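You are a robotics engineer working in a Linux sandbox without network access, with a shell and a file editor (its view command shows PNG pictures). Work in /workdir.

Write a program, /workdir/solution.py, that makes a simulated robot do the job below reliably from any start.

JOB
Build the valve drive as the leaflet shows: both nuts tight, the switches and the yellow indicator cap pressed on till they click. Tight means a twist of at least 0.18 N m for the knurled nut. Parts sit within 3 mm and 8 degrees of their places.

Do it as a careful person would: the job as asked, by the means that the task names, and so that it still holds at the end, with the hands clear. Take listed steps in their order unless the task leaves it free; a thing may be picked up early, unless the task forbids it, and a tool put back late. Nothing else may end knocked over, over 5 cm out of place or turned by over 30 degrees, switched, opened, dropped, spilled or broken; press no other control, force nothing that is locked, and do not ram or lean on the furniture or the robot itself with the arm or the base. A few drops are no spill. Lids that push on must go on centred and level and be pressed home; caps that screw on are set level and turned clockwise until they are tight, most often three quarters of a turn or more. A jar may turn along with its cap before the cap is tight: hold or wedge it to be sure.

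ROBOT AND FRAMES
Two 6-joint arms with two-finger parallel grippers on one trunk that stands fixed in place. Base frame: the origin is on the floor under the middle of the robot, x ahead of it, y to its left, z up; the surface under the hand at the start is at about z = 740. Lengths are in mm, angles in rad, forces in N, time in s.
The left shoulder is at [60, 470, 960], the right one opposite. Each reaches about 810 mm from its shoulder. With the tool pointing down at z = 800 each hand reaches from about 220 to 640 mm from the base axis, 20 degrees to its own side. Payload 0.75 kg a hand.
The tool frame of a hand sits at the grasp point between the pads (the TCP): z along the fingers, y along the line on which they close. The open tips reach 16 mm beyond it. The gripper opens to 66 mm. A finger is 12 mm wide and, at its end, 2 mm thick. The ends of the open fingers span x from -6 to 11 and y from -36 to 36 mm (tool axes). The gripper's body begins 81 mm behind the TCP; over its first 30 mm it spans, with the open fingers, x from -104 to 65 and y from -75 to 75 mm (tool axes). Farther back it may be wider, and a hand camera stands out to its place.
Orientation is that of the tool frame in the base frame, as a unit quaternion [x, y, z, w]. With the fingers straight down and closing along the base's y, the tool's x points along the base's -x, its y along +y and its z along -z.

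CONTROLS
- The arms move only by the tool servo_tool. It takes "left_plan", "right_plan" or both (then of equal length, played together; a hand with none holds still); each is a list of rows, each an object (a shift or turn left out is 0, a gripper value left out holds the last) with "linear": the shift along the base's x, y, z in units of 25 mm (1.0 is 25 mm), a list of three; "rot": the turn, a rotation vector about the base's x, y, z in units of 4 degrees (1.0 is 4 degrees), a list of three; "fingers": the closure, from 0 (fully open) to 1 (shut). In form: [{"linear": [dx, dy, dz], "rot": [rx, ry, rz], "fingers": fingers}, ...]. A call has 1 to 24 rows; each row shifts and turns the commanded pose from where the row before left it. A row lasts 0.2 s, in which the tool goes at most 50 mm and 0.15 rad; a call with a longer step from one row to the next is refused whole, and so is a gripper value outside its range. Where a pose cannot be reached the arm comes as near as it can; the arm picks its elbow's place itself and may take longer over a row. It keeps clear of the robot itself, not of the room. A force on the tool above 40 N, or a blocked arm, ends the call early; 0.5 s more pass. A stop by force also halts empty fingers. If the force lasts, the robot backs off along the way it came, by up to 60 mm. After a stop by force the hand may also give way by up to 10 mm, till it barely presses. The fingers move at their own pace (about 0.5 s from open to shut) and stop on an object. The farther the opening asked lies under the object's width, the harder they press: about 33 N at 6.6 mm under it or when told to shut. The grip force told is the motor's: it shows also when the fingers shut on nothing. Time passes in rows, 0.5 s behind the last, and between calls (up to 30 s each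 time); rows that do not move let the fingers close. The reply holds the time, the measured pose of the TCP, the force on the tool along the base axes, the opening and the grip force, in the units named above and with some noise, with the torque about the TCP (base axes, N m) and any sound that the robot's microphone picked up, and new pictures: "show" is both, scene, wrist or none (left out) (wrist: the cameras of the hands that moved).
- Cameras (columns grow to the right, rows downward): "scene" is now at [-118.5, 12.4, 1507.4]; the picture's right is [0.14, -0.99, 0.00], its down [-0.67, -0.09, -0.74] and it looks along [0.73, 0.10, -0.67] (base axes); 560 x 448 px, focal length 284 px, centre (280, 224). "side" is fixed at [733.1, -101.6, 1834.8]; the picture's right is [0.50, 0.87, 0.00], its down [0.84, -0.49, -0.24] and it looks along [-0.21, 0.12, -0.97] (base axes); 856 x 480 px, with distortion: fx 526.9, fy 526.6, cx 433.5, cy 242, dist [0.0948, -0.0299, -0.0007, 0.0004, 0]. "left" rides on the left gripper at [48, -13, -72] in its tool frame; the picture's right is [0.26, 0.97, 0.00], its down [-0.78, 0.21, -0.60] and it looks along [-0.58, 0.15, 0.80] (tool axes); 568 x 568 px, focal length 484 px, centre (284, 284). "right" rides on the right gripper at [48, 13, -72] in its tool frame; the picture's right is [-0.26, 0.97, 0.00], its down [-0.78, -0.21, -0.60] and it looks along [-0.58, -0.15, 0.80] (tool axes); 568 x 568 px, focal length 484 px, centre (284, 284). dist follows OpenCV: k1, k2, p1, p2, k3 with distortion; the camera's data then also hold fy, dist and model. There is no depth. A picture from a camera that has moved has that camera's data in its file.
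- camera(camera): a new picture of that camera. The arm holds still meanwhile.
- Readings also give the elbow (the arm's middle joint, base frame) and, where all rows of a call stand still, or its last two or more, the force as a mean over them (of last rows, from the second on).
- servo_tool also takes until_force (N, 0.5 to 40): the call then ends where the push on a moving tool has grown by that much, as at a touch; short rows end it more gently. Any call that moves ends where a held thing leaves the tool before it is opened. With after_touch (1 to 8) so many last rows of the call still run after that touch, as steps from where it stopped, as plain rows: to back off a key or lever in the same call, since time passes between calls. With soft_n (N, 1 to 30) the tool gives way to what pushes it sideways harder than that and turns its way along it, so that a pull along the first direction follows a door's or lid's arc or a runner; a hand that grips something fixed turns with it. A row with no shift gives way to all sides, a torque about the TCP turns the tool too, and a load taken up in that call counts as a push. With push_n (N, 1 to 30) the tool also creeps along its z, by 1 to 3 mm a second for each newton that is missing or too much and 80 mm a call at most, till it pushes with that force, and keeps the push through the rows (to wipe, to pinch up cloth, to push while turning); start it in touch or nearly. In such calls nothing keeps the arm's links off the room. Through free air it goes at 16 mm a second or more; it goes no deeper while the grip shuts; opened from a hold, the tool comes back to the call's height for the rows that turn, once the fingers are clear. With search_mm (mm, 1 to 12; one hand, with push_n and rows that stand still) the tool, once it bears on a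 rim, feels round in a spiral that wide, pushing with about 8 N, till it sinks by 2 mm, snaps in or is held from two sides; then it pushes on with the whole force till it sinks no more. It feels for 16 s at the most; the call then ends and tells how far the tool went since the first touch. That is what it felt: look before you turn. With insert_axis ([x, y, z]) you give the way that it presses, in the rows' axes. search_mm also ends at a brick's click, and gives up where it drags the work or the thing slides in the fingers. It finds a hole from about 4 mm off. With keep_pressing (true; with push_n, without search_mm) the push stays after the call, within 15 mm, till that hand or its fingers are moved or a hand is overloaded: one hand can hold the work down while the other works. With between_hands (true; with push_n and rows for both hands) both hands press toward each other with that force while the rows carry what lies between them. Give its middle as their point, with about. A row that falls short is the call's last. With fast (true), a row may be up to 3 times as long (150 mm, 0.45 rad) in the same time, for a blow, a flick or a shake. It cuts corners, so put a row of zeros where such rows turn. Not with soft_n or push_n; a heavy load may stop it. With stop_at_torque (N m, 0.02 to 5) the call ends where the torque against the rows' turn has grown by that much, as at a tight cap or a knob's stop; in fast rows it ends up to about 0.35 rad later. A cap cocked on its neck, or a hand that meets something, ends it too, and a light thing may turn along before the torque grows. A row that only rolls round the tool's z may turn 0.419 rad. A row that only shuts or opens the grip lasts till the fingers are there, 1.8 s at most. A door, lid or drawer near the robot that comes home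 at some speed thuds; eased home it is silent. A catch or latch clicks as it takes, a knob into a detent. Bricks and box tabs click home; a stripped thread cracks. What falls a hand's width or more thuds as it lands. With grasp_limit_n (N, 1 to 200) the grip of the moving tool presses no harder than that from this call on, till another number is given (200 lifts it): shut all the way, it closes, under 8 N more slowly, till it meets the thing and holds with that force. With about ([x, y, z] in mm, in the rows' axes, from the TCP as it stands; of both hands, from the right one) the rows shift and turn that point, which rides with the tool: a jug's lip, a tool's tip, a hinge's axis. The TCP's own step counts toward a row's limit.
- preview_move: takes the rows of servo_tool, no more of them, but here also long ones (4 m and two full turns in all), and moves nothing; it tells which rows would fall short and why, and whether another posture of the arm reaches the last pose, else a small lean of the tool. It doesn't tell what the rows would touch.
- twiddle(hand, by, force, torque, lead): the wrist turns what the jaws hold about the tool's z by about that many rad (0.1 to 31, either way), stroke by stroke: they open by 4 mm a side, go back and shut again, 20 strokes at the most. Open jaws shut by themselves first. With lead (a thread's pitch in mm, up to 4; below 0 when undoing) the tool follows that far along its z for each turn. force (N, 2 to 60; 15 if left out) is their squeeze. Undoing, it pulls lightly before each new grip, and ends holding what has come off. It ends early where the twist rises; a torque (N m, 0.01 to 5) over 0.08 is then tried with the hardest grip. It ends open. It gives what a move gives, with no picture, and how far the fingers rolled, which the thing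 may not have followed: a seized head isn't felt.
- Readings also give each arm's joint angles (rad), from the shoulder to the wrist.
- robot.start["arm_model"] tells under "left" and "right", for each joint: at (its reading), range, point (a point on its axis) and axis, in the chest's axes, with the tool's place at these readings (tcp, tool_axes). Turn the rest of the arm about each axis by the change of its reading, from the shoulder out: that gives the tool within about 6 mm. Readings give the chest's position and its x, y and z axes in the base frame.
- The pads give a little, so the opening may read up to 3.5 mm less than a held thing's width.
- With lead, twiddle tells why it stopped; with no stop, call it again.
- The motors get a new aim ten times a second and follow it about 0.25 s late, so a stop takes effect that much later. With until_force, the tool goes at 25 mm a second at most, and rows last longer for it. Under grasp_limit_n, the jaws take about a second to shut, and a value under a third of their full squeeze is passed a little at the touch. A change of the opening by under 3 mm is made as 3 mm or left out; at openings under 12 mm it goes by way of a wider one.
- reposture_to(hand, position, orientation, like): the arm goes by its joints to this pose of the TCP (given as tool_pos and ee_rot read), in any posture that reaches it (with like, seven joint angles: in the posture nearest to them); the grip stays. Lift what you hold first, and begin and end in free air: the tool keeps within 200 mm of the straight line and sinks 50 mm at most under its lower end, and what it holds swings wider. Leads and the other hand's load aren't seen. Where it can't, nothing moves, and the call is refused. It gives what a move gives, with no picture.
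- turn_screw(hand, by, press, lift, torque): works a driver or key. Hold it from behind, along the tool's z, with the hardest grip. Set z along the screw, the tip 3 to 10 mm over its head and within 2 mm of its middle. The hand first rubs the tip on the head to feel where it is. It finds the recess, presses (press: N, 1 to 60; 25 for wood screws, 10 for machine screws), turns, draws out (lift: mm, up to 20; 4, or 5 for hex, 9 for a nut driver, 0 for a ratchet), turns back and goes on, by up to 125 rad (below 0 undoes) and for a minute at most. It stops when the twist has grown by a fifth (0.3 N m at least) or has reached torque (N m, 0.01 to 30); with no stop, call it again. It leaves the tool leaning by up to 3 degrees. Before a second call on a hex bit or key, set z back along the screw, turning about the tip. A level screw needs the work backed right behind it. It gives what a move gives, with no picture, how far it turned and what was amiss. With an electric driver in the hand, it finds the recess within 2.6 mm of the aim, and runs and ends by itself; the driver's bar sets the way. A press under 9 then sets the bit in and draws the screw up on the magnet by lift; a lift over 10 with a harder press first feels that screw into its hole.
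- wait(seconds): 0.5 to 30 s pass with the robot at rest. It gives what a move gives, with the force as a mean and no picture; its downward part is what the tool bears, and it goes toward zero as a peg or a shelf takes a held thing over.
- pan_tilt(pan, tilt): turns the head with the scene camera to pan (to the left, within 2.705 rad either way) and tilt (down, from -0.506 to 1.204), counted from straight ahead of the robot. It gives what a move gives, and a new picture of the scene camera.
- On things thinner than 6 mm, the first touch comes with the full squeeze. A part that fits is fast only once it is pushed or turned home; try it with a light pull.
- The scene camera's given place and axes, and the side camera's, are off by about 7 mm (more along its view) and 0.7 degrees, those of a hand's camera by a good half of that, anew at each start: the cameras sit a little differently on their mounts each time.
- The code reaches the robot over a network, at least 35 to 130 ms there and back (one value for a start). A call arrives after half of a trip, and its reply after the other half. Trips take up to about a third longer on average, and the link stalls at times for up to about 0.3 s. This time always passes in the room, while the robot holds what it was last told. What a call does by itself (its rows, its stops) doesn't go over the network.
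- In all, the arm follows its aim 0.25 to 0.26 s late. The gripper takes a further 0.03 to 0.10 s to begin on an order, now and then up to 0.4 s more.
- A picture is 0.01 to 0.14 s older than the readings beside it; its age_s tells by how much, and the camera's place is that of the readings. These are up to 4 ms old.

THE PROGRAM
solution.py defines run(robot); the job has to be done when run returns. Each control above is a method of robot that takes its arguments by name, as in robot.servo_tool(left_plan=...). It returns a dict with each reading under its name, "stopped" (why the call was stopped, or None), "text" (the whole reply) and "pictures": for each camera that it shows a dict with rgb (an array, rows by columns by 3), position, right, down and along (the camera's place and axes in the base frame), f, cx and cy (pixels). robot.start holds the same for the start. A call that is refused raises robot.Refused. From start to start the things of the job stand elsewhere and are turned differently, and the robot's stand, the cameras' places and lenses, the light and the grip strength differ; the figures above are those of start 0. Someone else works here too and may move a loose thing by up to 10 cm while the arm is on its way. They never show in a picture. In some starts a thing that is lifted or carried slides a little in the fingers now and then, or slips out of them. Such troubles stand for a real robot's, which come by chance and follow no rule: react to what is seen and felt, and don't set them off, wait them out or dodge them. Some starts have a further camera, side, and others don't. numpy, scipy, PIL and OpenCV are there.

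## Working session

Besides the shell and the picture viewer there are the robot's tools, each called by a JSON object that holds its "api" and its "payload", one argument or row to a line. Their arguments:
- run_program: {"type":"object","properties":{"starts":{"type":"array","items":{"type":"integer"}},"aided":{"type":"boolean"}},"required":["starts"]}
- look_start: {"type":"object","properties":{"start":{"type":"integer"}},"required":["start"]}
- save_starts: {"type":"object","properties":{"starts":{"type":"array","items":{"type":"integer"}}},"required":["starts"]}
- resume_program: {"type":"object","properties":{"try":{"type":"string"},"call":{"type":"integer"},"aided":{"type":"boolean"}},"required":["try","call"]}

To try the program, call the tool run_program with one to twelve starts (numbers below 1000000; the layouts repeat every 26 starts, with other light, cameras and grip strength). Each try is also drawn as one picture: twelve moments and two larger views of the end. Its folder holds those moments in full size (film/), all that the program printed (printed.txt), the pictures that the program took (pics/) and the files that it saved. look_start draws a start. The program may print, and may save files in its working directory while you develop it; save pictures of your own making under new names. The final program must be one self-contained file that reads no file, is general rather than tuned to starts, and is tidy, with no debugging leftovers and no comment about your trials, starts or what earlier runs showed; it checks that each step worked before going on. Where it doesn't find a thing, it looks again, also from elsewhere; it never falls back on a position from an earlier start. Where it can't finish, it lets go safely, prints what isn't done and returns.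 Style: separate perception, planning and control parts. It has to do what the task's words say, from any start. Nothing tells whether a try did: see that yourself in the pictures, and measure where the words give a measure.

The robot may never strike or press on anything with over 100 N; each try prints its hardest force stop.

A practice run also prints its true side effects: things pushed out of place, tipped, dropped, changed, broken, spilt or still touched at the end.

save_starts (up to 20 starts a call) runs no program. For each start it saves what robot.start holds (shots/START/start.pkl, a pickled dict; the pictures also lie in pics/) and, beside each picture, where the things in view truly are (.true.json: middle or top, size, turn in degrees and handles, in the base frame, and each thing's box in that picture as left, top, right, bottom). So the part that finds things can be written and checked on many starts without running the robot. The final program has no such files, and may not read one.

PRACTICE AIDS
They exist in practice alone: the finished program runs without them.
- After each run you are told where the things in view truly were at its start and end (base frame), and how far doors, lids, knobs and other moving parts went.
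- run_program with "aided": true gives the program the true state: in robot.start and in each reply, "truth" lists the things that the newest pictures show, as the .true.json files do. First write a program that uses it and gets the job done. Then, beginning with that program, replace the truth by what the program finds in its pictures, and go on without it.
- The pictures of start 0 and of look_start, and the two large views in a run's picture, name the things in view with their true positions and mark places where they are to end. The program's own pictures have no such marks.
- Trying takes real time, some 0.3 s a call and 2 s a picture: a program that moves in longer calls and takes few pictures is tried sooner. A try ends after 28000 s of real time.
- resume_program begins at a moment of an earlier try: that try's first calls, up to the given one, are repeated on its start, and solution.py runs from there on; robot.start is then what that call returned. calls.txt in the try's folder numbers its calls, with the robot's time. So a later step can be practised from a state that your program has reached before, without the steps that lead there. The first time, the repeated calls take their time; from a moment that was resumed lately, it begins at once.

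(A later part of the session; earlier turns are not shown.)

```bash
cd /workdir; cat src/s50_arm.py src/s38_room.py
```

```text
from s45_planning import *  # LINK

# =====================================================================================
# Control: one arm, moved in spite of its friction and sag
# =====================================================================================

ROW_TURN = 0.14          # the most that a plain row turns the tool


def log(*a):  # LINK
    pass  # LINK


class Setback(Exception):
    """A move did not go as planned, and its step has to be taken up anew."""


class Arm:
    """Turns true poses into servo rows, and learns how far each joint lags its command."""

    def __init__(self, robot, hand, planner):
        self.robot, self.hand, self.planner = robot, hand, planner
        self.room, self.calibration = planner.room, planner.room.calibration
        self.other = None
        self.bias = np.zeros((2, 6))               # what lag_of misses, for falling and for rising angles
        self.held, self.width = None, 0.0
        self.gripped = self.in_hand = None         # its pose in the tool frame, as gripped and as last seen
        self.stopped, self.clicked = None, False
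        self.read(robot.start)
        self.anchor()

    def read(self, reply):
        hand = self.hand
        reading = pose(reply[hand + "_tool_pos"], Rotation.from_quat(reply[hand + "_ee_rot"]).as_matrix())
        self.joints = inverse(hand, reading)
        self.opening = float(reply[hand + "_gripper_width"])
        self.force = np.array(reply[hand + "_force"], float)
        self.torque = np.array(reply[hand + "_wrist_torque"], float)

    def anchor(self):
        """The robot has set the commanded pose itself, to about where the arm is."""
        self.command, self.synced = forward(self.hand, self.joints + self.lead(self.joints, 0)), False

    def take(self, reply):
        self.stopped = reply["stopped"] or ("out of reach" if "out of reach" in reply["text"] else None)
        self.clicked |= any(sound in str(reply.get("heard")) for sound in ("snap", "click"))
        for arm in (self, self.other):
            arm.read(reply)
            if self.stopped:
                arm.anchor()
        part = self.held
        if part:
            part.pose = self.tool @ self.in_hand
            if self.opening < self.width - 5:
                self.held = None
                self.room.lose(part)
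                raise Setback("the %s slipped out of the fingers" % part.kind.name)

    @property
    def tool(self):
        return self.calibration.tool(self.hand, self.joints)

    def joints_for(self, T):
        return inverse(self.hand, T) - self.calibration.offsets(self.hand)

    def sync(self):
        """Make the command known again after the robot has changed it. Only in free air."""
        if self.synced:
            return
        goal = forward(self.hand, self.joints + self.lead(self.joints, 0))
        try:
            reply = self.robot.reposture_to(hand=self.hand, position=goal[:3, 3].tolist(),
                                            orientation=Rotation.from_matrix(goal[:3, :3]).as_quat().tolist(),
                                            like=np.insert(self.joints, 2, 0.0).tolist())
        except self.robot.Refused:
            log("sync refused")  # LINK
            return
        self.command, self.synced = goal, True
        self.other.anchor()
        self.take(reply)

    def play(self, commands, opening=None, **options):
        """Send one row for each commanded pose; False if the robot stopped early."""
        for first in range(0, len(commands), 24):
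            rows = []
            for command in commands[first:first + 24]:
                step = gap(command, self.command)
                rows.append({"linear": (step[:3] / 25).tolist(), "rot": (step[3:] / (4 * DEG)).tolist()})
                self.command = command
            if opening is not None and first == 0:
                rows[0]["fingers"] = float(np.clip(1 - opening / FULL_OPENING, 0, 1))
            try:
                self.take(self.robot.servo_tool(**{self.hand + "_plan": rows}, **options))
            except self.robot.Refused as refusal:
                self.anchor()
                raise Setback("the robot refused a move: %s" % refusal) from None
            if self.stopped:
                return False
        return True

    def grip(self, opening):
        return self.play([self.command], opening)

    def spaced(self, joint_path, stride, swing=ROW_TURN):
        """Commanded poses along a path of commanded joint angles, at most a stride and a swing apart."""
        fine = [self.command]
        joint_path = [inverse(self.hand, self.command)] + list(joint_path)
        for a, b in zip(joint_path, joint_path[1:]):
            count = int(np.abs(b - a).max() / 0.02) + 1
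            fine += [forward(self.hand, a + (b - a) * (i + 1) / count) for i in range(count)]
        steps = np.array([gap(b, a) for a, b in zip(fine, fine[1:])])
        way = np.r_[0, np.cumsum(np.maximum(np.linalg.norm(steps[:, :3], axis=1) / stride,
                                            np.linalg.norm(steps[:, 3:], axis=1) / swing) + 1e-9)]
        commands = []
        for mark in np.linspace(0, way[-1], int(way[-1]) + 2)[1:]:
            i = min(np.searchsorted(way, mark) - 1, len(steps) - 1)
            commands.append(nudged(fine[i], steps[i] * (mark - way[i]) / (way[i + 1] - way[i])))
        return commands

    def lead(self, joints, sense):
        """Command minus angle of joints that are moving in this sense (-1 to 1)."""
        sag, friction = lag_of(joints)
        return sag + self.bias.mean(0) + sense * (friction + (self.bias[1] - self.bias[0]) / 2)

    def leaning(self):
        """In which sense the command is now drawing each joint, as a share of its friction."""
        sag, friction = lag_of(self.joints)
        return (inverse(self.hand, self.command) - self.joints - sag - self.bias.mean(0)) / friction

    def led(self, joint_path):
        """The commands that take the joints along the path, each led by its lag; and how each moved last."""
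        resting = np.clip(self.leaning(), -0.8, 0.8)
        reached, commands, sense = self.joints.copy(), [], np.zeros(6)
        for joints in joint_path:
            sense = np.where(np.abs(joints - reached) > 1e-3, np.sign(joints - reached), sense)
            moving = (np.abs(joints - reached) > 1e-3) | ((joints - reached) * sense > 0)
            reached = np.where(moving, joints, reached)
            commands.append(reached + self.lead(reached, np.where(sense != 0, sense, resting)))
        return commands, sense

    def follow(self, joint_path, stride=45.0, opening=None, free=True, swing=ROW_TURN, rest=0, **options):
        """Move through joint angles. In free air, the error at the end teaches the lag."""
        before = self.joints
        commands, sense = self.led(joint_path)
        commands = self.spaced(commands, stride, swing)
        last = gap(commands[-1], ([self.command] + commands)[-2])
        rest = max(rest, int(np.searchsorted([5, 14, 25], max(norm(last[:3]), 200 * norm(last[3:])))))
        if swing > ROW_TURN:
            options["fast"] = True
        if not self.play(commands + commands[-1:] * rest, opening, **options):
            return False
        if free:
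            short = sense * (joint_path[-1] - self.joints) > 0
            slid = short | (sense * (self.joints - before) > 2e-3) | ((sense != 0) & (len(joint_path) > 1))
            surprise = slid * (inverse(self.hand, self.command) - self.joints - self.lead(self.joints, sense))
            shares = 0.65 + 0.35 * np.outer([-1, 1], sense)
            self.bias = 0.98 * self.bias + 0.3 * shares * np.clip(surprise, -0.008, 0.008)
            stray = forward(self.hand, self.joints, True)[1][:, :5] @ surprise[:5]
            if norm(stray[:3]) > 11 or norm(stray[3:]) > 0.04:
                log("surprise", surprise * 1e3, stray[:3])  # LINK
                self.synced = False
            if norm(stray[:3]) > 45 or norm(stray[3:]) > 0.25:
                self.anchor()
                return False
        return True

    def give(self, joints, force, point):
        """How far the soft joints yield when a point of the tool exerts a force (room's axes)."""
        T, J = forward(self.hand, joints + self.calibration.offsets(self.hand), True)
        return J.T @ np.r_[force, np.cross(T[:3, :3] @ point, force)] / STIFFNESS

    def push(self, force, point, at=None, stride=8.0):
        """Press a point of the tool against what it touches, at this tool pose."""
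        joints = self.joints if at is None else self.joints_for(at)
        give = self.give(joints, force, point)
        goal = joints + give + self.lead(joints, np.clip(give / lag_of(joints)[1] * 3, -1, 1))
        commands = self.spaced([goal], stride)
        return self.play(commands + commands[-1:])

    def rub(self, tools, forces):
        """Go through tool poses, about one a row, while the fingertips press with these forces."""
        path = [self.joints_for(T) for T in tools]
        commands = [self.command]
        for joints, led, force in zip(path, self.led(path)[0], forces):
            start = commands[-1]
            step = gap(forward(self.hand, led + self.give(joints, force, TIP)), start)
            count = int(max(norm(step[:3]) / 45, norm(step[3:]) / ROW_TURN)) + 1
            commands += [nudged(start, step * (i + 1) / count) for i in range(count)]
        return self.play(commands[1:])

    def straight(self, goal):
        """Joint angles along the straight way to a pose."""
        start = self.tool
        step = gap(goal, start)
        count = int(max(norm(step[:3]) / 8, norm(step[3:]) / 0.08)) + 1
        return [self.joints_for(nudged(start, step * (i + 1) / count)) for i in range(count)]

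    def move(self, goal, stride=25.0, opening=None, free=True):
        return self.follow(self.straight(goal), stride, opening, free)

    def skin(self, opening):
        """Points on the gripper and on what it holds (tool frame)."""
        points = list(gripper_points(self.hand, round(opening)))
        if self.held:
            points.append(apply(self.in_hand, np.vstack([self.held.corners, self.held.body.points[::3]])))
        return np.vstack(points)

    def travel(self, goal, opening=None):
        """Go to a pose over everything that is in the way."""
        for _ in range(2):
            self.sync()
            skin = self.skin(max(self.opening, opening or 0))
            path = self.planner.route(self.hand, self.joints, self.joints_for(goal), skin, self.held)
            if path is None:
                raise Setback("no free way for the %s hand" % self.hand)
            if not self.follow(path, opening=opening):
                self.planner.shunned.append((self.hand, goal))
                raise Setback("the %s hand was stopped on its way" % self.hand)
            if self.synced:
                break

    def settle(self, goal, point=TIP, side=0.7, height=1.5, turn=1.0 * DEG, tries=2):
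        """Bring a point of the tool onto its place under goal, by the joints that stick least."""
        scale = 1 / np.array([side, side, height, turn, turn, turn])
        for attempt in range(tries + 1):
            T, J = forward(self.hand, self.joints + self.calibration.offsets(self.hand), True)
            J[:3] -= skew(T[:3, :3] @ point) @ J[3:]
            error = np.r_[apply(goal, point) - apply(T, point), gap(goal, T)[3:]] * scale
            if max(norm(error[:2]), abs(error[2]), norm(error[3:])) < 1:
                return True
            if attempt == tries:
                return False
            lead = self.leaning()
            options = []
            for used in ([0, 3, 4, 5], [0, 2, 3, 4, 5], [0, 1, 3, 4, 5], [0, 1, 2, 3, 4, 5]):
                A = J[:, used] * scale[:, None]
                change = np.zeros(6)
                change[used] = np.linalg.solve(A.T @ A + np.eye(len(used)) / 0.05 ** 2, A.T @ error)
                reversals = (change * lead < 0) @ [0, 0.9, 0.35, 0, 0, 0]
                options.append((norm(error - (J @ change) * scale) + reversals + 0.1 * len(used), change))
            if not self.follow([self.joints + cheapest(options)]):
                return False

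    def picture(self):
        """A new picture of this hand's camera, placed by the calibration."""
        picture = Picture(self.robot.camera(camera=self.hand)["pictures"][self.hand])
        self.joints = inverse(self.hand, picture.reading @ inv(nominal_mount(self.hand)))
        picture.hand, picture.joints = self.hand, self.joints
        self.calibration.drift(self.hand, self.joints)
        mount = self.calibration.mount(self.hand)
        picture.camera = self.tool @ mount
        picture.blockers.append((finger_solids(self.opening), inv(mount), 0.6))
        return picture


def both_arms(robot, planner):
    left, right = (Arm(robot, hand, planner) for hand in HANDS)
    left.other, right.other = right, left
    return {"left": left, "right": right}
from s22_job import *  # LINK
from s35_calibration import *  # LINK

# =====================================================================================
# Perception: what is believed to stand on the bench
# =====================================================================================

FAR = 30.0               # clearances beyond this do not matter


class Thing:
    def __init__(self, body, T, kind=None, quality=0.0):
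        self.body, self.pose, self.kind, self.quality = body, T, kind, quality
        self.corners = body.corners()
        self.threaded = False            # of a nut: it has begun to go down its post
        self.fast = False                # screwed tight or clicked home

    @property
    def middle(self):
        return apply(self.pose, [0, 0, self.kind.height / 2])

    @property
    def tumbled(self):
        return bool(self.pose[2, 2] < (-0.3 if self.kind is SWITCH else 0.9))


class Room:
    """The casting with what is fitted to it, the trays, the leaflet and the loose parts."""

    def __init__(self, calibration):
        self.calibration = calibration
        self.assembly = casting_body()
        self.casting_found = False
        self.fitted = []
        self.trays = {}
        self.leaflet = None
        self.edge = None                 # a frame on the bench's near edge, with x into the bench
        self.parts = []
        self.lost = {}                   # by kind, where a part that has gone was last

    def things(self):
        casting = Thing(self.assembly, self.calibration.casting()) if self.casting_found else None
        return [thing for thing in (casting, self.leaflet, *self.trays.values(), *self.parts) if thing]

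    def of_kind(self, kind):
        return [part for part in self.parts if part.kind is kind]

    def missing(self, kind):
        wanted = sum(step.kind is kind and step not in self.fitted for step in STEPS)
        return wanted - len(self.of_kind(kind))

    def note(self, found):
        """Take in a part that was seen, unless a better sighting claims its place or its kind is complete."""
        rivals = [part for part in self.parts if norm(part.middle - found.middle) < (60 if found.kind is TOP_PLATE else 13)
                  and (part.kind is TOP_PLATE) == (found.kind is TOP_PLATE)]
        if not rivals and self.missing(found.kind) <= 0:
            rivals = sorted(self.of_kind(found.kind), key=lambda part: part.quality)[:1] or [found]
        if all(part.quality < found.quality for part in rivals):
            self.parts = [part for part in self.parts if part not in rivals] + [found]

    def lose(self, part):
        self.parts.remove(part)
        self.lost[part.kind] = part.middle

    def on_casting(self, T):
        return inv(self.calibration.casting()) @ T

    def is_on_casting(self, part):
        return bool((np.abs(self.on_casting(part.pose)[:2, 3]) < [115, 45]).all())

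    def carry_along(self, before):
        """What lies on the casting has moved with it from this pose."""
        for part in filter(self.is_on_casting, self.parts):
            part.pose = self.calibration.casting() @ inv(before) @ part.pose

    def fit(self, step, part):
        """The part has become one with the casting. Teeth and cams may turn, so their edges are not used."""
        self.parts.remove(part)
        self.fitted.append(step)
        self.assembly.add(part.body, step.seat, 0.0 if part.kind.yaw_period else 0.8)

    def floor(self, point):
        """Height of the bench or tray under a point."""
        for tray in self.trays.values():
            if (np.abs(apply(inv(tray.pose), [*point[:2], 0])[:2]) < [103, 117]).all():
                return BENCH_Z + TRAY_FLOOR
        return BENCH_Z

    def ground(self, points):
        """Heights of the bench, or of a tray's floor, rim or rests, under these points."""
        heights = np.zeros(points.shape[:-1])
        for side, tray in self.trays.items():
            cells = np.clip(np.round(apply(inv(tray.pose), points)[..., :2]).astype(int) + 125, 0, 250)
            heights = np.maximum(heights, tray_relief(side)[cells[..., 0], cells[..., 1]])
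        return np.where(apply(inv(self.edge), points)[..., 0] < 15, 0, BENCH_Z + heights)

    def clearance(self, points, *without):
        """Distance of points from everything that stands up from the bench and the trays' floors."""
        flat = points.reshape(-1, 3)
        nearest = np.full(len(flat), FAR)
        x, y, z = np.ascontiguousarray(flat.T)
        for thing in self.things():
            if thing in without:
                continue
            corners = apply(thing.pose, thing.corners)
            low, high = corners.min(0) - FAR, corners.max(0) + FAR
            near = np.flatnonzero((z < high[2]) & (x > low[0]) & (x < high[0]) & (y > low[1]) & (y < high[1]))
            for some in np.split(near, range(20000, len(near), 20000)):
                distance = thing.body.distance(apply(inv(thing.pose), flat[some]))
                nearest[some] = np.minimum(nearest[some], distance - 6 * (thing is self.leaflet))
        return nearest.reshape(points.shape[:-1])
```

```bash
cd /workdir; cat src/s55_eyes.py src/s70_building.py
```

```text
from s50_arm import *  # LINK

# =====================================================================================
# Control: looking round
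# =====================================================================================

SCAN_PATTERN = ((0, 0), (0, -120), (0, 120), (-95, 100), (-95, -100), (95, 0), (95, 130), (95, -130), (0, 240), (-170, 0))
PARKED = {hand: pose([300, -480 * SIDE[hand], 1010], tool_axes(0)) for hand in HANDS}


class Eyes:
    """Takes the hands' cameras to where they are needed and keeps the room up to date."""

    def __init__(self, robot, arms, planner):
        self.robot, self.arms, self.planner = robot, arms, planner
        self.room, self.calibration = planner.room, planner.room.calibration
        self.rng = np.random.default_rng(0)
        self.greys = {hand: [] for hand in HANDS}

    def use(self, hand):
        """This hand's arm, with the other one out of its way."""
        for other in self.arms.values():
            if other.hand != hand:
                self.park(other)
        return self.arms[hand]

    def park(self, arm):
        if norm(arm.tool[:3, 3] - PARKED[arm.hand][:3, 3]) > 60:
            arm.travel(PARKED[arm.hand])

    def snap(self, arm):
        picture = arm.picture()
        greys = self.greys[arm.hand]
        if len(greys) < 5:
            greys.append(bench_grey(picture))
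        picture.grey = np.median(greys, 0)
        return picture

    def around(self, picture, subject=None):
        """The picture with everything but the subject (by default the casting) known to be in front."""
        back = inv(picture.camera)
        others = [thing for thing in self.room.things()
                  if thing is not subject and (subject or thing.body is not self.room.assembly)]
        return picture.screened(picture.blockers + [(thing.body, back @ thing.pose, -0.4) for thing in others
                                                    if norm(thing.pose[:3, 3] - picture.camera[:3, 3]) < 450])

    def view(self, hand, target, distance, **wishes):
        """A picture of a point with open fingers, or None if the hand cannot get one."""
        T = self.planner.viewpoint(hand, np.asarray(target, float), distance, **wishes)
        if T is None:
            return None
        arm = self.use(hand)
        arm.travel(T, FULL_OPENING)
        return self.snap(arm)

    def learn_fingers(self, picture):
        arm = self.arms[picture.hand]
        expected = inv(self.calibration.mount(arm.hand))
        spread = carried(spread_of(3.5, 0.35 * DEG), expected[:3, 3])
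        fit = locate(picture.screened([]), fingers_body(arm.opening), expected, spread, self.rng)
        if fit.agreement > 0.55:
            self.calibration.saw_fingers(arm.hand, fit)
        return fit.agreement > 0.55

    def learn_casting(self, picture):
        """Fit the casting in a picture and correct the calibration by it. It may have been pushed."""
        view, before = self.around(picture), self.calibration.casting()
        for pushed, agreement, support in ((0, 0.55, 30), (8, 0.72, 70)):
            trial = copy.deepcopy(self.calibration)
            trial.loosen(pushed)
            expected, covariance = trial.expect(picture.hand, picture.joints)
            fit = locate(view, self.room.assembly, expected, 1.5 * covariance, self.rng)
            good = fit.agreement > agreement and fit.support > support
            log("casting", pushed, good, fit.agreement, fit.support, (picture.camera[:3, :3] @ gap(fit.pose, expected).reshape(2, 3).T).T.ravel() * [1, 1, 1, 57, 57, 57])  # LINK
            if good:
                self.calibration.loosen(pushed)
                self.calibration.saw_casting(picture.hand, picture.joints, fit)
                picture.camera = self.calibration.camera(picture.hand, picture.joints)
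                self.room.carry_along(before)
            if good or fit.support < 25 * fit.agreement:
                break
        return good

    def overview(self, attempt):
        pan, tilt = ((0.0, 0.75), (0.15, 0.68), (-0.15, 0.82))[attempt]
        return Picture(self.robot.pan_tilt(pan=pan, tilt=tilt)["pictures"]["scene"])

    def find_casting(self, guess):
        for aside in (0, 110, -110):
            centre = guess + aside * Y
            for hand in sorted(HANDS, key=lambda hand: SIDE[hand] * centre[1]):
                picture = self.view(hand, centre, 330, lean=0.0, lowest=BENCH_Z + 150)
                fit = casting_in(picture, self.room.assembly, centre, self.rng) if picture else Fit(None)
                if fit.agreement > 0.65 and fit.support > 130:
                    self.calibration.set_casting(picture.camera @ fit.pose)
                    self.calibration.saw_casting(hand, picture.joints, fit)
                    self.room.casting_found = True
                    return hand
        raise Setback("the casting was not found")

    def calibrate(self, hand):
        """Look at the casting from several sides, which shows the zero errors of the joints."""
        centre, seen = self.calibration.casting()[:3, 3] + 40 * Z, 0
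        for lean, turn, distance in ((0, 0, 300), (40, 25, 220), (15, -30, 220), (25, 0, 260), (10, 35, 260)):
            if seen < 3:
                picture = self.view(hand, centre, distance, lean=lean * DEG, turn=SIDE[hand] * turn * DEG,
                                    lowest=BENCH_Z + 125)
                seen += bool(picture and self.learn_casting(picture))

    def learn_tray(self, picture, tray, shift):
        spread = picture.spread([shift, shift, 2.5], np.array([0.5, 0.5, shift / 3]) * DEG)
        fit = locate(self.around(picture, tray), tray.body, inv(picture.camera) @ tray.pose, spread, self.rng, 2)
        if fit.agreement > 0.6 and fit.support > 25:
            T = picture.camera @ fit.pose
            tray.pose, tray.quality = pose([*T[:2, 3], BENCH_Z], rot_z(heading(T[:3, 0]))), fit.agreement

    def survey(self):
        """Find the furniture of the job and calibrate both hands."""
        room = self.room
        for arm in self.arms.values():
            self.park(arm)
        for attempt in range(3):
            overview = self.overview(attempt)
            trays = trays_in_overview(overview)
            if trays:
                break
        else:
            raise Setback("the trays were not found")
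        room.trays = {side: Thing(tray_body(side), T) for side, T in trays.items()}
        for arm in self.arms.values():
            if not self.learn_fingers(arm.picture()):
                picture = self.view(arm.hand, trays[arm.hand][:3, 3], 330, lowest=BENCH_Z + 150)
                if not (picture and self.learn_fingers(picture)):
                    raise Setback("the %s camera does not show its fingers" % arm.hand)
        first = self.find_casting((trays["left"][:3, 3] + trays["right"][:3, 3]) / 2 - 20 * X)
        casting = self.calibration.casting()
        align_overview(overview, casting)
        nearest = min(T[0, 3] for T in trays.values()) - 120
        leaflet, edge = leaflet_in_overview(overview, casting), bench_edge_in_overview(overview, nearest)
        room.leaflet = Thing(leaflet_body(), pose(casting[:3, 3] + 175 * X) if leaflet is None else leaflet)
        room.edge = pose([nearest - 35, 0, BENCH_Z]) if edge is None else edge
        for hand in sorted(HANDS, key=lambda hand: hand != first):
            self.calibrate(hand)
            self.scan(hand, [kind for kind in KINDS if kind.side == hand], room.trays[hand].pose[:3, 3], 3, 6)

    def wanting(self, kinds):
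        return [kind for kind in kinds
                if self.room.missing(kind) > 0 or any(part.quality < SURE for part in self.room.of_kind(kind))]

    def scan(self, side, kinds, centre, fewest, most, turn=0.0):
        """Look at the bench round a point till the parts of these kinds are found."""
        tray, taken = self.room.trays[side], 0
        for dx, dy in SCAN_PATTERN:
            if taken >= most or (taken >= fewest and not self.wanting(kinds)):
                break
            target = np.r_[centre[:2], BENCH_Z] + [dx, -SIDE[side] * dy, 0]
            hand = min(HANDS, key=lambda hand: norm(target - SHOULDER[hand]) - 80 * (hand == side))
            picture = self.view(hand, target, 310, turn=turn)
            if picture:
                taken += 1
                self.learn_tray(picture, tray, 4 if tray.quality else 12)
                spot_parts(picture, self.room, kinds if taken <= fewest else self.wanting(kinds), self.rng)

    def find(self, kind):
        """Look for a part: where it was last, then round its tray, the casting and the other tray."""
        room, last_seen = self.room, self.room.lost.pop(kind, None)
        places = [(kind.side, room.trays[kind.side].pose[:3, 3], 10, 0.0),
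                  (kind.side, self.calibration.casting()[:3, 3], 5, 0.0),
                  *((side, tray.pose[:3, 3], 5, 0.0) for side, tray in room.trays.items() if side != kind.side),
                  (kind.side, room.trays[kind.side].pose[:3, 3], 10, 35 * DEG * SIDE[kind.side])]
        if last_seen is not None:
            places.insert(0, (min(HANDS, key=lambda side: norm(room.trays[side].pose[:3, 3] - last_seen)), last_seen, 5, 0.0))
        wanted = len(room.of_kind(kind)) + (room.missing(kind) > 0)
        for side, centre, most, turn in places:
            if len(room.of_kind(kind)) < wanted:
                self.scan(side, [kind], centre, 1, most, turn)
        return len(room.of_kind(kind)) >= wanted

    def inspect(self, arm, part):
        """Take a close look at a loose part and its neighbours; False if it is not there."""
        room, picture = self.room, self.snap(arm)
        middle = part.middle
        for tray in room.trays.values():
            if norm(tray.pose[:3, 3] - middle) < 220:
                self.learn_tray(picture, tray, 3)
        for other in sorted(room.parts, key=lambda other: other is not part):
            if other is part or norm(other.middle - middle) < 80 + other.kind.radius:
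                view = self.around(picture, other)
                whole = view.shows(apply(inv(picture.camera) @ other.pose, other.corners + 2 * Z)).mean()
                fit = refit(view, room, other, self.rng) if other is part or whole > 0.6 else None
                if fit and fit.agreement > FOUND:
                    other.pose, other.quality = picture.camera @ fit.pose, max(fit.agreement, other.quality)
                elif other is part or (fit and whole > 0.9 and fit.agreement < 0.35):
                    room.lose(other)
        nearby = [kind for kind in KINDS if room.missing(kind) > 0]
        spot_parts(picture, room, nearby, self.rng)
        return part in room.parts

    def check_hold(self, arm, picture):
        """Measure how the held part sits between the fingers; False if it is not seen there."""
        kind, mount = arm.held.kind, self.calibration.mount(arm.hand)
        view, best = picture.screened(picture.blockers[:1]), Fit(None)
        for start, shift, swing in ((arm.gripped, 1.2, 1.5), (arm.in_hand, 4.0, 5.0), (arm.in_hand, 7.0, 20.0)):
            spread = spread_of([shift, 0.3 * shift, shift], np.array([0.7 * shift, swing, 0.8 * shift]) * DEG)
            spread = carried(spread, start[:3, 3] - TIP)
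            spread[3:, 3:] += np.outer(start[:3, 2], start[:3, 2]) * (0 if kind.copies else kind.yaw_period / 2.5) ** 2
            fit = fit_part(view, kind, inv(mount) @ start, rotated(spread, mount[:3, :3].T), self.rng, 3)
            best = fit if fit.agreement > best.agreement + 0.07 else best
            if best.agreement > 0.85 - 0.03 * shift:
                break
        log("in hand", best.agreement, None if best.pose is None else gap(mount @ best.pose, arm.gripped) * [1, 1, 1, 57, 57, 57], arm.opening)  # LINK
        if best.agreement > 0.36:
            arm.in_hand = mount @ best.pose
            arm.held.pose = arm.tool @ arm.in_hand
            if norm(gap(arm.in_hand, arm.gripped) * [1, 1, 1, 40, 40, 40]) > 3:
                arm.gripped = arm.in_hand
        return best.agreement > 0.36

    def seen_on_casting(self, picture, part, expected):
        """Fit the casting, and a part that was left on it at the expected pose (casting's frame)."""
        kind, best = part.kind, Fit(None)
        part.pose = self.calibration.casting() @ expected
        self.learn_casting(picture)
        part.pose = self.calibration.casting() @ expected
        view = self.around(picture, part)
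        for shift, height, tilt, yaw in ((0.5, 0.7, 0.6, 4), (0.6, 7, 1, 10), (3, 8, 6, 10)):
            yaw = yaw * DEG if kind.copies else max(kind.yaw_period / 2.5, 0.01)
            spread = picture.spread([shift, shift, height], [tilt * DEG, tilt * DEG, yaw])
            fit = fit_part(view, kind, inv(picture.camera) @ part.pose, spread, self.rng, 3)
            best = fit if fit.agreement > best.agreement + 0.06 else best
            if best.agreement > 0.8:
                break
        log("seen", best.agreement, None if best.pose is None else gap(self.room.on_casting(picture.camera @ best.pose), expected) * [1, 1, 1, 57, 57, 57])  # LINK
        if best.agreement > 0.5:
            part.pose = picture.camera @ best.pose
        return best.agreement > 0.5

    def check_on_casting(self, part, expected):
        """Look at a part that was left on the casting, if need be from elsewhere; it is lost if it does not show."""
        for arm in self.arms.values():
            if norm(apply(arm.tool, TIP) - part.middle) < 90 and self.seen_on_casting(self.snap(arm), part, expected):
                return
        for hand, turn in itertools.product(HANDS, (25, -25)):
            picture = self.view(hand, part.middle, 190, lean=10 * DEG, turn=turn * DEG, lowest=BENCH_Z + 110)
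            if picture and self.seen_on_casting(picture, part, expected):
                return
        self.room.lose(part)
from s65_fastening import *  # LINK

# =====================================================================================
# The job, step by step
# =====================================================================================

MOST_MOVES = 16          # for one step of the leaflet


class Builder:
    def __init__(self, robot):
        self.room = Room(Calibration())
        self.planner = Planner(self.room)
        self.arms = both_arms(robot, self.planner)
        self.eyes = Eyes(robot, self.arms, self.planner)
        self.handler, self.fastener = Handler(self.eyes), Fastener(self.eyes)

    def candidates(self, step):
        """The parts that could serve for the step, the nearest to its seat first."""
        room, kind = self.room, step.kind
        if kind in room.lost or not room.of_kind(kind):
            self.eyes.find(kind)
        if not room.of_kind(kind):
            raise Setback("the %s was not found" % kind.name)
        return sorted(room.of_kind(kind), key=lambda part: norm(room.on_casting(part.pose)[:3, 3] - step.seat[:3, 3]))

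    def bring(self, step, parts):
        """Move one of the parts onto the step's seat, or to where a better grasp can be had."""
        for part in parts:
            transfer = self.planner.transfer(part, self.room.calibration.casting() @ step.rest)
            if transfer:
                break
        else:
            self.handler.drag(parts[0])
            return
        log("transfer", transfer.hand, transfer.seated, "lean", angle_between((part.pose @ transfer.grasp)[:3, 2], -Z) / DEG, part.middle)  # LINK
        arm = self.handler.pick(part, transfer)
        if not transfer.seated:
            self.handler.set_down(arm, [transfer.goal])
            return
        self.handler.put_on(arm, step)
        if part.kind in PRESSED:
            self.fastener.press_held(arm)
        self.handler.release(arm, RELEASE_GAP)
        part.pose = self.room.calibration.casting() @ (step.seat if part.fast else step.rest)

    def advance(self, step):
        """Make the next move of a step; True once the step is seen to be done."""
        room, parts = self.room, self.candidates(step)
        part, place = parts[0], room.on_casting(parts[0].pose)
        if not part.threaded:
            if not step.holds(place):
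                self.bring(step, parts)
                return False
            self.eyes.check_on_casting(part, pose([*step.seat[:2, 3], place[2, 3]]))
            if part not in room.parts or not step.holds(room.on_casting(part.pose)):
                raise Setback("the %s is not in its place" % part.kind.name)
        if part.kind is NUT and not part.fast:
            self.fastener.tighten(step, part)
        elif part.kind in PRESSED and not part.fast:
            self.fastener.press(step, part)
        else:
            room.fit(step, part)
        return step in room.fitted

    def carry_out(self, step):
        reason = "the %s does not stay in its place" % step.kind.name
        log("==", step.kind.name)  # LINK
        for _ in range(MOST_MOVES):
            try:
                self.handler.free_hands()
                if self.advance(step):
                    return
            except Setback as setback:
                reason = str(setback)
                log("SETBACK", reason)  # LINK
        raise Setback(reason)

    def withdraw(self):
        """Leave both hands empty and clear of the work."""
        for _ in range(3):
            try:
                self.handler.free_hands()
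                for arm in self.arms.values():
                    self.eyes.park(arm)
                return
            except Setback as setback:
                print("While withdrawing:", setback)

    def build(self):
        try:
            self.eyes.survey()
            for step in STEPS:
                self.carry_out(step)
        except Setback as setback:
            print("Stopped:", setback)
        finally:
            self.withdraw()
        undone = [step.kind.name for step in STEPS if step not in self.room.fitted]
        print("Not done: " + ", ".join(undone) if undone else "The valve drive is built.")


def run(robot):
    Builder(robot).build()
```

```bash
cd /workdir; cat src/s60_handling.py src/s65_fastening.py
```

```text
from s55_eyes import *  # LINK

# =====================================================================================
# Control: picking parts up, setting them down and guiding them onto their seats
# =====================================================================================

HOVER = 5.0              # between a held part and the top of its guide


class Handler:
    def __init__(self, eyes):
        self.eyes, self.planner = eyes, eyes.planner
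        self.room, self.calibration = eyes.room, eyes.calibration
        self.picked_at = None
        self.balks = 0                   # how often in a row a part has not come down where it was to stand

    def pick(self, part, transfer):
        """Look at the part from behind the grasp, grip it and lift it."""
        arm, width = self.eyes.use(transfer.hand), transfer.width
        opening = min(width + 2 * PICK_GAP, FULL_OPENING)
        for _ in range(3):
            planned = part.pose @ transfer.grasp
            arm.travel(*self.planner.lookout(arm.hand, planned, opening))
            if not self.eyes.inspect(arm, part):
                self.fail(arm, planned, "the %s is not where it was" % part.kind.name)
            tool = part.pose @ transfer.grasp
            log("look", gap(tool, planned) * [1, 1, 1, 57, 57, 57], part.quality)  # LINK
            if not self.planner.can_grip(arm.hand, tool, width, PICK_GAP, part):
                raise Setback("the %s cannot be gripped as planned" % part.kind.name)
            if norm(gap(tool, planned)[:3]) < 9:
                break
        arm.move(backed_off(tool, 30), opening=opening)
        if not (arm.move(tool, 12) and arm.settle(tool, side=1.3, height=1.0, turn=1.5 * DEG)):
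            off = apply(arm.tool, TIP) - apply(tool, TIP)
            if arm.stopped or off[2] > 2.3 or norm(off[:2]) > 2.8 + part.kind.radius / 50:
                log("at grasp", gap(arm.tool, tool) * [1, 1, 1, 57, 57, 57], arm.force)  # LINK
                arm.move(backed_off(tool))
                self.fail(arm, tool, "the fingers did not get round the %s" % part.kind.name)
        in_hand = inv(arm.tool) @ part.pose
        arm.grip(0)
        log("closed", arm.opening, width, gap(arm.tool, tool) * [1, 1, 1, 57, 57, 57])  # LINK
        if not width - 4 < arm.opening < width + 2:
            arm.grip(opening)
            arm.move(backed_off(tool))
            self.fail(arm, tool, "the fingers did not close on the %s" % part.kind.name)
        arm.held, arm.width, part.fast, self.picked_at = part, width, False, arm.tool
        arm.in_hand = arm.gripped = centred(in_hand, inv(transfer.grasp))
        arm.move(shifted(arm.tool, self.lift_for(part) * Z), 12)
        self.eyes.check_hold(arm, self.eyes.snap(arm))
        return arm

    def fail(self, arm, tool, reason):
        self.planner.shunned.append((arm.hand, tool))
        raise Setback(reason)

    def top(self):
        """Height of the assembly as it stands."""
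        return float(self.room.assembly.corners()[:, 2].max())

    def lift_for(self, part):
        """How far a part has to go straight up to be free."""
        foot = apply(part.pose, part.corners)[:, 2].min() - BENCH_Z
        return max(self.top() + HOVER - foot, 12) if self.room.is_on_casting(part) else 28.0

    def release(self, arm, finger_gap):
        """Open the fingers and go back to where the part can be seen."""
        part, opening = arm.held, min(arm.width + 2 * finger_gap, FULL_OPENING)
        part.pose, arm.held = arm.tool @ arm.in_hand, None
        arm.grip(opening)
        T, wide = self.planner.lookout(arm.hand, arm.tool, opening)
        arm.move(T, 14)
        if wide > opening:
            arm.grip(wide)

    def placement(self, arm, goals, finger_gap):
        return self.planner.placement(arm.hand, arm.held, arm.in_hand, arm.width, goals, finger_gap)

    def set_down(self, arm, goals):
        """Stand the held part in one of these poses, or else back where it came from."""
        part = arm.held
        for _ in range(3):
            goal, gripped = self.placement(arm, goals, PICK_GAP), arm.gripped
            if goal is None:
                goal = self.placement(arm, self.planner.resting_poses(part), PICK_GAP)
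            tool = self.picked_at if goal is None else goal @ inv(arm.in_hand)
            arm.travel(shifted(tool, 22 * Z))
            self.eyes.check_hold(arm, self.eyes.snap(arm))
            if arm.gripped is gripped:
                break
        tool = tool if goal is None else goal @ inv(arm.in_hand)
        arm.move(shifted(tool, 5 * Z), 10)
        for depth in (1.5, 4.0, 6.5):
            arm.move(shifted(tool, -depth * Z), 4, free=False)
            log("down", depth, gap(arm.tool, tool) * [1, 1, 1, 57, 57, 57])  # LINK
            if arm.stopped or arm.tool[2, 3] > tool[2, 3] - depth + 1.5:
                break
        self.balks = self.balks + 1 if arm.tool[2, 3] > tool[2, 3] + 7 else 0
        if 0 < self.balks < 3:
            self.fail(arm, tool, "the %s did not come down to the bench" % part.kind.name)
        self.release(arm, PICK_GAP)
        part.pose = toppled(part.kind, part.pose if goal is None else goal)
        self.eyes.inspect(arm, part)

    def drag(self, part):
        """Slide a part that no hand can take a little nearer, with the fingertips behind it."""
        for looked in (False, True):
            plan = self.planner.hooking(part)
            if plan is None:
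                self.room.lose(part)
                raise Setback("no hand can bring the %s to its seat" % part.kind.name)
            hand, tool, opening, pull = plan
            arm = self.eyes.use(hand)
            arm.travel(shifted(tool, 30 * Z), opening if looked else FULL_OPENING)
            if not (looked or self.eyes.inspect(arm, part)):
                raise Setback("the %s is not where it was" % part.kind.name)
        log("drag", hand, angle_between(tool[:3, 2], -Z) / DEG, pull)  # LINK
        if not (arm.move(tool, 10) and arm.settle(tool, side=3.0, height=1.5, turn=3 * DEG)):
            arm.move(shifted(tool, 30 * Z))
            self.fail(arm, tool, "the fingers did not get behind the %s" % part.kind.name)
        arm.move(shifted(tool, pull), 6, free=False)
        slid = (arm.tool[:3, 3] - tool[:3, 3]) @ unit(pull) - HOOK_GAP
        part.pose = shifted(part.pose, max(slid, 0) * unit(pull))
        arm.move(shifted(arm.tool, -4 * unit(pull)), 6, free=False)
        arm.move(shifted(arm.tool, 30 * Z), 12, FULL_OPENING)
        self.eyes.inspect(arm, part)

    def over(self, arm, rest, height):
        """The tool's pose with the held part at this height over its place (casting's frame)."""
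        return self.calibration.casting() @ shifted(rest, (height - rest[2, 3]) * Z) @ inv(arm.in_hand)

    def height(self, arm):
        return self.room.on_casting(arm.tool @ arm.in_hand)[2, 3]

    def look_down(self, arm):
        picture = self.eyes.snap(arm)
        self.eyes.check_hold(arm, picture)
        self.calibration.loosen(0.4)
        return self.eyes.learn_casting(picture)

    def bring_over(self, arm, step):
        """Carry the held part to high over its seat; the pose (casting's frame) in which it is to be put on."""
        for _ in range(4):
            goal, gripped = self.placement(arm, [self.calibration.casting() @ step.rest], RELEASE_GAP), arm.gripped
            if goal is None:
                raise Setback("the %s cannot be put on as it is held" % step.kind.name)
            rest = self.room.on_casting(goal)
            arm.travel(self.over(arm, rest, max(self.top() + 12, step.entries[0] + 22)))
            self.look_down(arm)
            if arm.gripped is gripped:
                break
        return rest

    def lower(self, arm, rest, height, stride, free=False):
        arm.move(self.over(arm, rest, height), stride, free=free)
        log("lower", height - rest[2, 3], gap(self.room.on_casting(arm.tool @ arm.in_hand), rest) * [1, 1, 1, 57, 57, 57], arm.force, arm.stopped or "")  # LINK

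    def thread(self, arm, step, rest, leeway):
        """Lower the held part onto its guides, helping it in where it catches; False if it stays caught."""
        floor, foot = rest[2, 3], arm.in_hand[:3, 3]
        stages = [(max(entry - 7, floor - 2), (entry - 1.5 + max(entry - 7, floor)) / 2, 4) for entry in step.entries]
        if step.entries[-1] > floor + 20:
            stages.append((step.entries[-1] - 15, step.entries[-1] - 11, 6))
        for height, passed, stride in stages + [(floor - 2, floor + 2.5, 8)]:
            if self.height(arm) > height + 2.8:
                self.lower(arm, rest, height, stride)
            if self.height(arm) > passed + leeway:
                arm.push(-8 * Z, foot)
                log("helped", gap(self.room.on_casting(arm.tool @ arm.in_hand), rest) * [1, 1, 1, 57, 57, 57], arm.force)  # LINK
                if self.height(arm) > passed + leeway:
                    return False
        return True

    def put_on(self, arm, step):
        """Guide the held part onto its place, trying anew beside where it catches. It stays in the fingers."""
        rest, gripped, hover = self.bring_over(arm, step), arm.gripped, step.entries[0] + HOVER
        for attempt in range(8):
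            aimed = shifted(rest, (0, 0, 1.0, 1.0, 1.0, 1.8, 1.8, 1.8)[attempt] * rot_z(2.2 * attempt) @ X)
            self.lower(arm, aimed, hover + 1, 10, True)
            self.look_down(arm)
            if arm.gripped is not gripped and norm(gap(self.over(arm, rest, hover), arm.tool)[3:]) > 5 * DEG:
                self.lower(arm, self.room.on_casting(arm.tool @ arm.in_hand), self.top() + 12, 12, True)
                rest, gripped = self.bring_over(arm, step), arm.gripped
                continue
            arm.settle(self.over(arm, aimed, hover), arm.in_hand[:3, 3], side=1.0, height=2.5)
            log("aim", attempt, gap(self.room.on_casting(arm.tool @ arm.in_hand), rest) * [1, 1, 1, 57, 57, 57])  # LINK
            arm.clicked = False
            done = self.thread(arm, step, aimed, 0.2 * attempt)
            self.calibration.loosen(0.5)
            if done:
                return
            self.lower(arm, aimed, hover + 6, 10)
            arm.sync()
        self.lower(arm, rest, self.top() + 12, 12, True)
        self.fail(arm, self.over(arm, rest, rest[2, 3]), "the %s does not go onto its seat" % step.kind.name)

    def free_hands(self):
        """Set down what is held, and take the fingers up out of whatever they are near."""
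        for arm in self.eyes.arms.values():
            if arm.held:
                arm.move(shifted(arm.tool, self.lift_for(arm.held) * Z), 12)
                self.set_down(arm, self.planner.resting_poses(arm.held))
            elif self.room.clearance(apply(arm.tool, arm.skin(arm.opening))).min() < 8:
                if arm.opening < FULL_OPENING - 1 and self.room.clearance(apply(arm.tool, arm.skin(arm.opening))).min() < 1:
                    arm.grip(arm.opening + 2 * RELEASE_GAP)
                arm.move(backed_off(arm.tool), 14)
from s60_handling import *  # LINK

# =====================================================================================
# Control: screwing the nuts tight and pressing parts home
# =====================================================================================

TIGHT = 0.2              # N m beyond the wrist's friction, where the job asks for 0.18
SEATED = 0.7             # a nut that is seen this little over its seat may be down on it


class Fastener:
    def __init__(self, eyes):
        self.eyes, self.planner = eyes, eyes.planner
        self.room, self.calibration = eyes.room, eyes.calibration

    def push_home(self, arm, point, forces):
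        """Press a point of the tool straight down, harder and harder, till a click is heard."""
        at = arm.tool
        for force in forces:
            if arm.clicked:
                break
            arm.push(-force * Z, point, at, 6 if force < 36 else 30)
            log("push", force, gap(arm.tool, at) * [1, 1, 1, 57, 57, 57], arm.force, arm.clicked, (arm.stopped or "")[:60])  # LINK
        arm.push(-1 * Z, point, stride=15)
        self.calibration.loosen(1.0)
        return arm.clicked

    def press_held(self, arm):
        arm.held.fast = self.push_home(arm, arm.in_hand[:3, 3], (14, 21, 27, 32))

    def press(self, step, part):
        """Press a part home with the fingertips on its top."""
        plan = self.planner.pressing(part)
        if plan is None:
            raise Setback("the %s cannot be reached from above" % part.kind.name)
        hand, touch, point = plan
        arm, place = self.eyes.use(hand), self.room.on_casting(part.pose)
        arm.travel(*self.planner.lookout(hand, part.pose @ touch, 40))
        self.eyes.seen_on_casting(self.eyes.snap(arm), part, place)
        tool = part.pose @ touch
        arm.move(shifted(tool, 8 * Z), 12, PRESSED[part.kind][1])
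        arm.settle(shifted(tool, 6 * Z), point, side=1.0, height=2.5)
        arm.clicked = False
        arm.move(shifted(tool, -2 * Z), 4, free=False)
        part.fast = self.push_home(arm, point, (18, 26, 32, 44, 58))
        arm.move(backed_off(tool), 14, free=False)
        arm.grip(FULL_OPENING)
        if not part.fast:
            self.planner.shunned.append((hand, tool))
            raise Setback("the %s did not click" % part.kind.name)

    def nut_place(self, step, height, angle=0.0):
        """The pose of a nut that stood this high over its seat, after a clockwise turn."""
        sunk = max(height - THREAD_PITCH * angle / (2 * np.pi), 0)
        return self.calibration.casting() @ step.seat @ pose(sunk * Z, rot_z(-angle))

    def gauge(self, arm, step, nut, height):
        """How high a nut stands over its seat: as seen, or else as expected once it has taken the thread."""
        if self.eyes.seen_on_casting(self.eyes.snap(arm), nut, shifted(step.seat, height * Z)):
            place = self.room.on_casting(nut.pose)
            if step.holds(place):
                height = float(np.clip(place[2, 3], step.seat[2, 3], step.rest[2, 3]) - step.seat[2, 3])
                nut.threaded |= place[2, 3] < step.rest[2, 3] - 2
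            elif not nut.threaded:
                raise Setback("the nut is not on its post")
        nut.pose = self.nut_place(step, height)
        return height

    def tighten(self, step, nut):
        """Screw a nut down till it is tight. Where the wrist has little room, it is rolled most of the way."""
        height = max(self.room.on_casting(nut.pose)[2, 3] - step.seat[2, 3], 0)
        stroke = self.planner.stroke(nut, self.nut_place(step, 0))
        if stroke is None:
            raise Setback("the nut cannot be turned")
        rolling = self.planner.rolling(nut, self.nut_place(step, 0)) if stroke[2] < np.pi else None
        log("stroke", stroke[0], stroke[2] / DEG, angle_between(stroke[1][:3, 2], -Z) / DEG, rolling and angle_between(rolling[1][:3, 2], -Z) / DEG)  # LINK
        if rolling and height > SEATED:
            height = self.roll_down(step, nut, height, *rolling)
        self.screw(step, nut, height, *stroke)

    def surround(self, arm, tool, opening):
        """From the lookout, take the opened fingers round a nut."""
        arm.move(backed_off(tool, 25), opening=opening)
        if not arm.move(tool, 12):
            self.planner.shunned.append((arm.hand, tool))
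            raise Setback("the fingers did not get round the nut")

    def roll_down(self, step, nut, height, hand, first, way):
        """Spin a nut down with open fingers: one pad draws it along on the way out, the other on the way back."""
        arm, force, before = self.eyes.use(hand), 2.5, np.inf
        cycle = [(share, -1) for share in (0, 0, 0.25, 0.5, 0.75, 1)] + [(share, 1) for share in (1, 1, 0.75, 0.5, 0.25, 0)]
        for _ in range(10):
            arm.travel(*self.planner.lookout(hand, self.nut_place(step, height) @ first, ROLL_OPENING + 10))
            height = self.gauge(arm, step, nut, height)
            log("roll", height, force)  # LINK
            if max(before, height) < SEATED:
                break
            if before - height < 0.6 and height > SEATED:
                force = min(force + 1.2, 6.0)
            before = height
            self.surround(arm, self.nut_place(step, height) @ first, ROLL_OPENING + 10)
            arm.settle(self.nut_place(step, height) @ first, side=1.3)
            arm.grip(ROLL_OPENING)
            for _ in range(4):
                place = self.nut_place(step, height)
                across = place[:3, :3] @ np.cross(Z, unit(way))
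                slack = [(ROLL_OPENING - 25.2) / 2 + 0.07 * share * norm(way) for share, _ in cycle]
                tools = [shifted(place @ shifted(first, share * way), side * aside * across)
                         for (share, side), aside in zip(cycle, slack)]
                done = arm.rub(2 * tools, 2 * [side * force * across for _, side in cycle])
                height = max(height - 0.5 * THREAD_PITCH * norm(way) / 22, 0)
                if not done:
                    log("rub", arm.stopped)  # LINK
                    break
            arm.move(self.nut_place(step, height) @ first, 8, ROLL_OPENING + 10, free=False)
            arm.move(backed_off(arm.tool), 14)
            self.calibration.loosen(0.5)
        return height

    def screw(self, step, nut, height, hand, grasp, span):
        """Turn a nut clockwise stroke by stroke, till it is down and has twice in a row stopped the wrist."""
        def tool_at(angle):
            return self.nut_place(step, height, angle) @ grasp

        def path(first, last):
            return [arm.joints_for(tool_at(a)) for a in np.linspace(first, last, int(abs(last - first) / 0.07) + 2)[1:]]
        arm, opening = self.eyes.use(hand), NUT_WIDTH + 2 * STROKE_GAP
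        upright = angle_between(grasp[:3, 2], -Z) < 14 * DEG
        stops, total, overturned, around = 0, 0.0, 0.0, False
        while not nut.fast:
            if stops > 5 or total > 9 * 2 * np.pi:
                self.planner.shunned.append((hand, tool_at(0)))
                raise Setback("the nut does not come down tight")
            if not around:
                arm.travel(*self.planner.lookout(hand, tool_at(0), opening))
            height = self.gauge(arm, step, nut, height)
            if not around:
                self.surround(arm, tool_at(0), opening)
            arm.settle(tool_at(0), side=1.3, height=1.5, turn=2 * DEG)
            arm.grip(0)
            if abs(arm.opening - NUT_WIDTH) > 3.5:
                arm.grip(opening)
                raise Setback("the fingers did not close on the nut")
            angle = span
            if not arm.follow(path(0, span), 25, free=False, stop_at_torque=TIGHT):
                short = heading(arm.tool[:3, 1]) - heading(tool_at(span)[:3, 1])
                angle = span - np.clip((short + 0.2) % (2 * np.pi) - 0.2, 0, span)
            resisted = "torque" in (arm.stopped or "")
            log("turned", angle / DEG, height, arm.torque @ arm.tool[:3, 2] / arm.tool[2, 2], arm.force, gap(arm.tool, tool_at(angle)) * [1, 1, 1, 57, 57, 57], (arm.stopped or "")[:70])  # LINK
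            if resisted:
                # The hand swings back at a stop, so it ends with a plain turn forward.
                last = min(angle + 15 * DEG, span + 4 * DEG)
                arm.follow(path(angle, last), 25, free=False, rest=1)
                log("snug", arm.torque @ arm.tool[:3, 2] / arm.tool[2, 2], arm.opening)  # LINK
                angle = last
            arm.grip(opening)
            self.calibration.loosen(0.5)
            stops, total = (stops + 1) * resisted, total + max(angle, 0.5)
            overturned += angle * (height < SEATED)
            height = max(height - THREAD_PITCH * angle / (2 * np.pi), 0)
            # Fingers too weak to stop the wrist slip on the seated nut, and then it is as tight as they can make it.
            nut.fast = (stops > 1 and height < SEATED * stops) or overturned > 3.3 * np.pi
            around = upright and not nut.fast
            if around:
                arm.sync()
                arm.follow(path(angle, 0), swing=0.35 if span > np.pi else ROW_TURN)
            else:
                arm.move(backed_off(arm.tool), 14)
        nut.pose, nut.threaded = self.nut_place(step, 0), True
```

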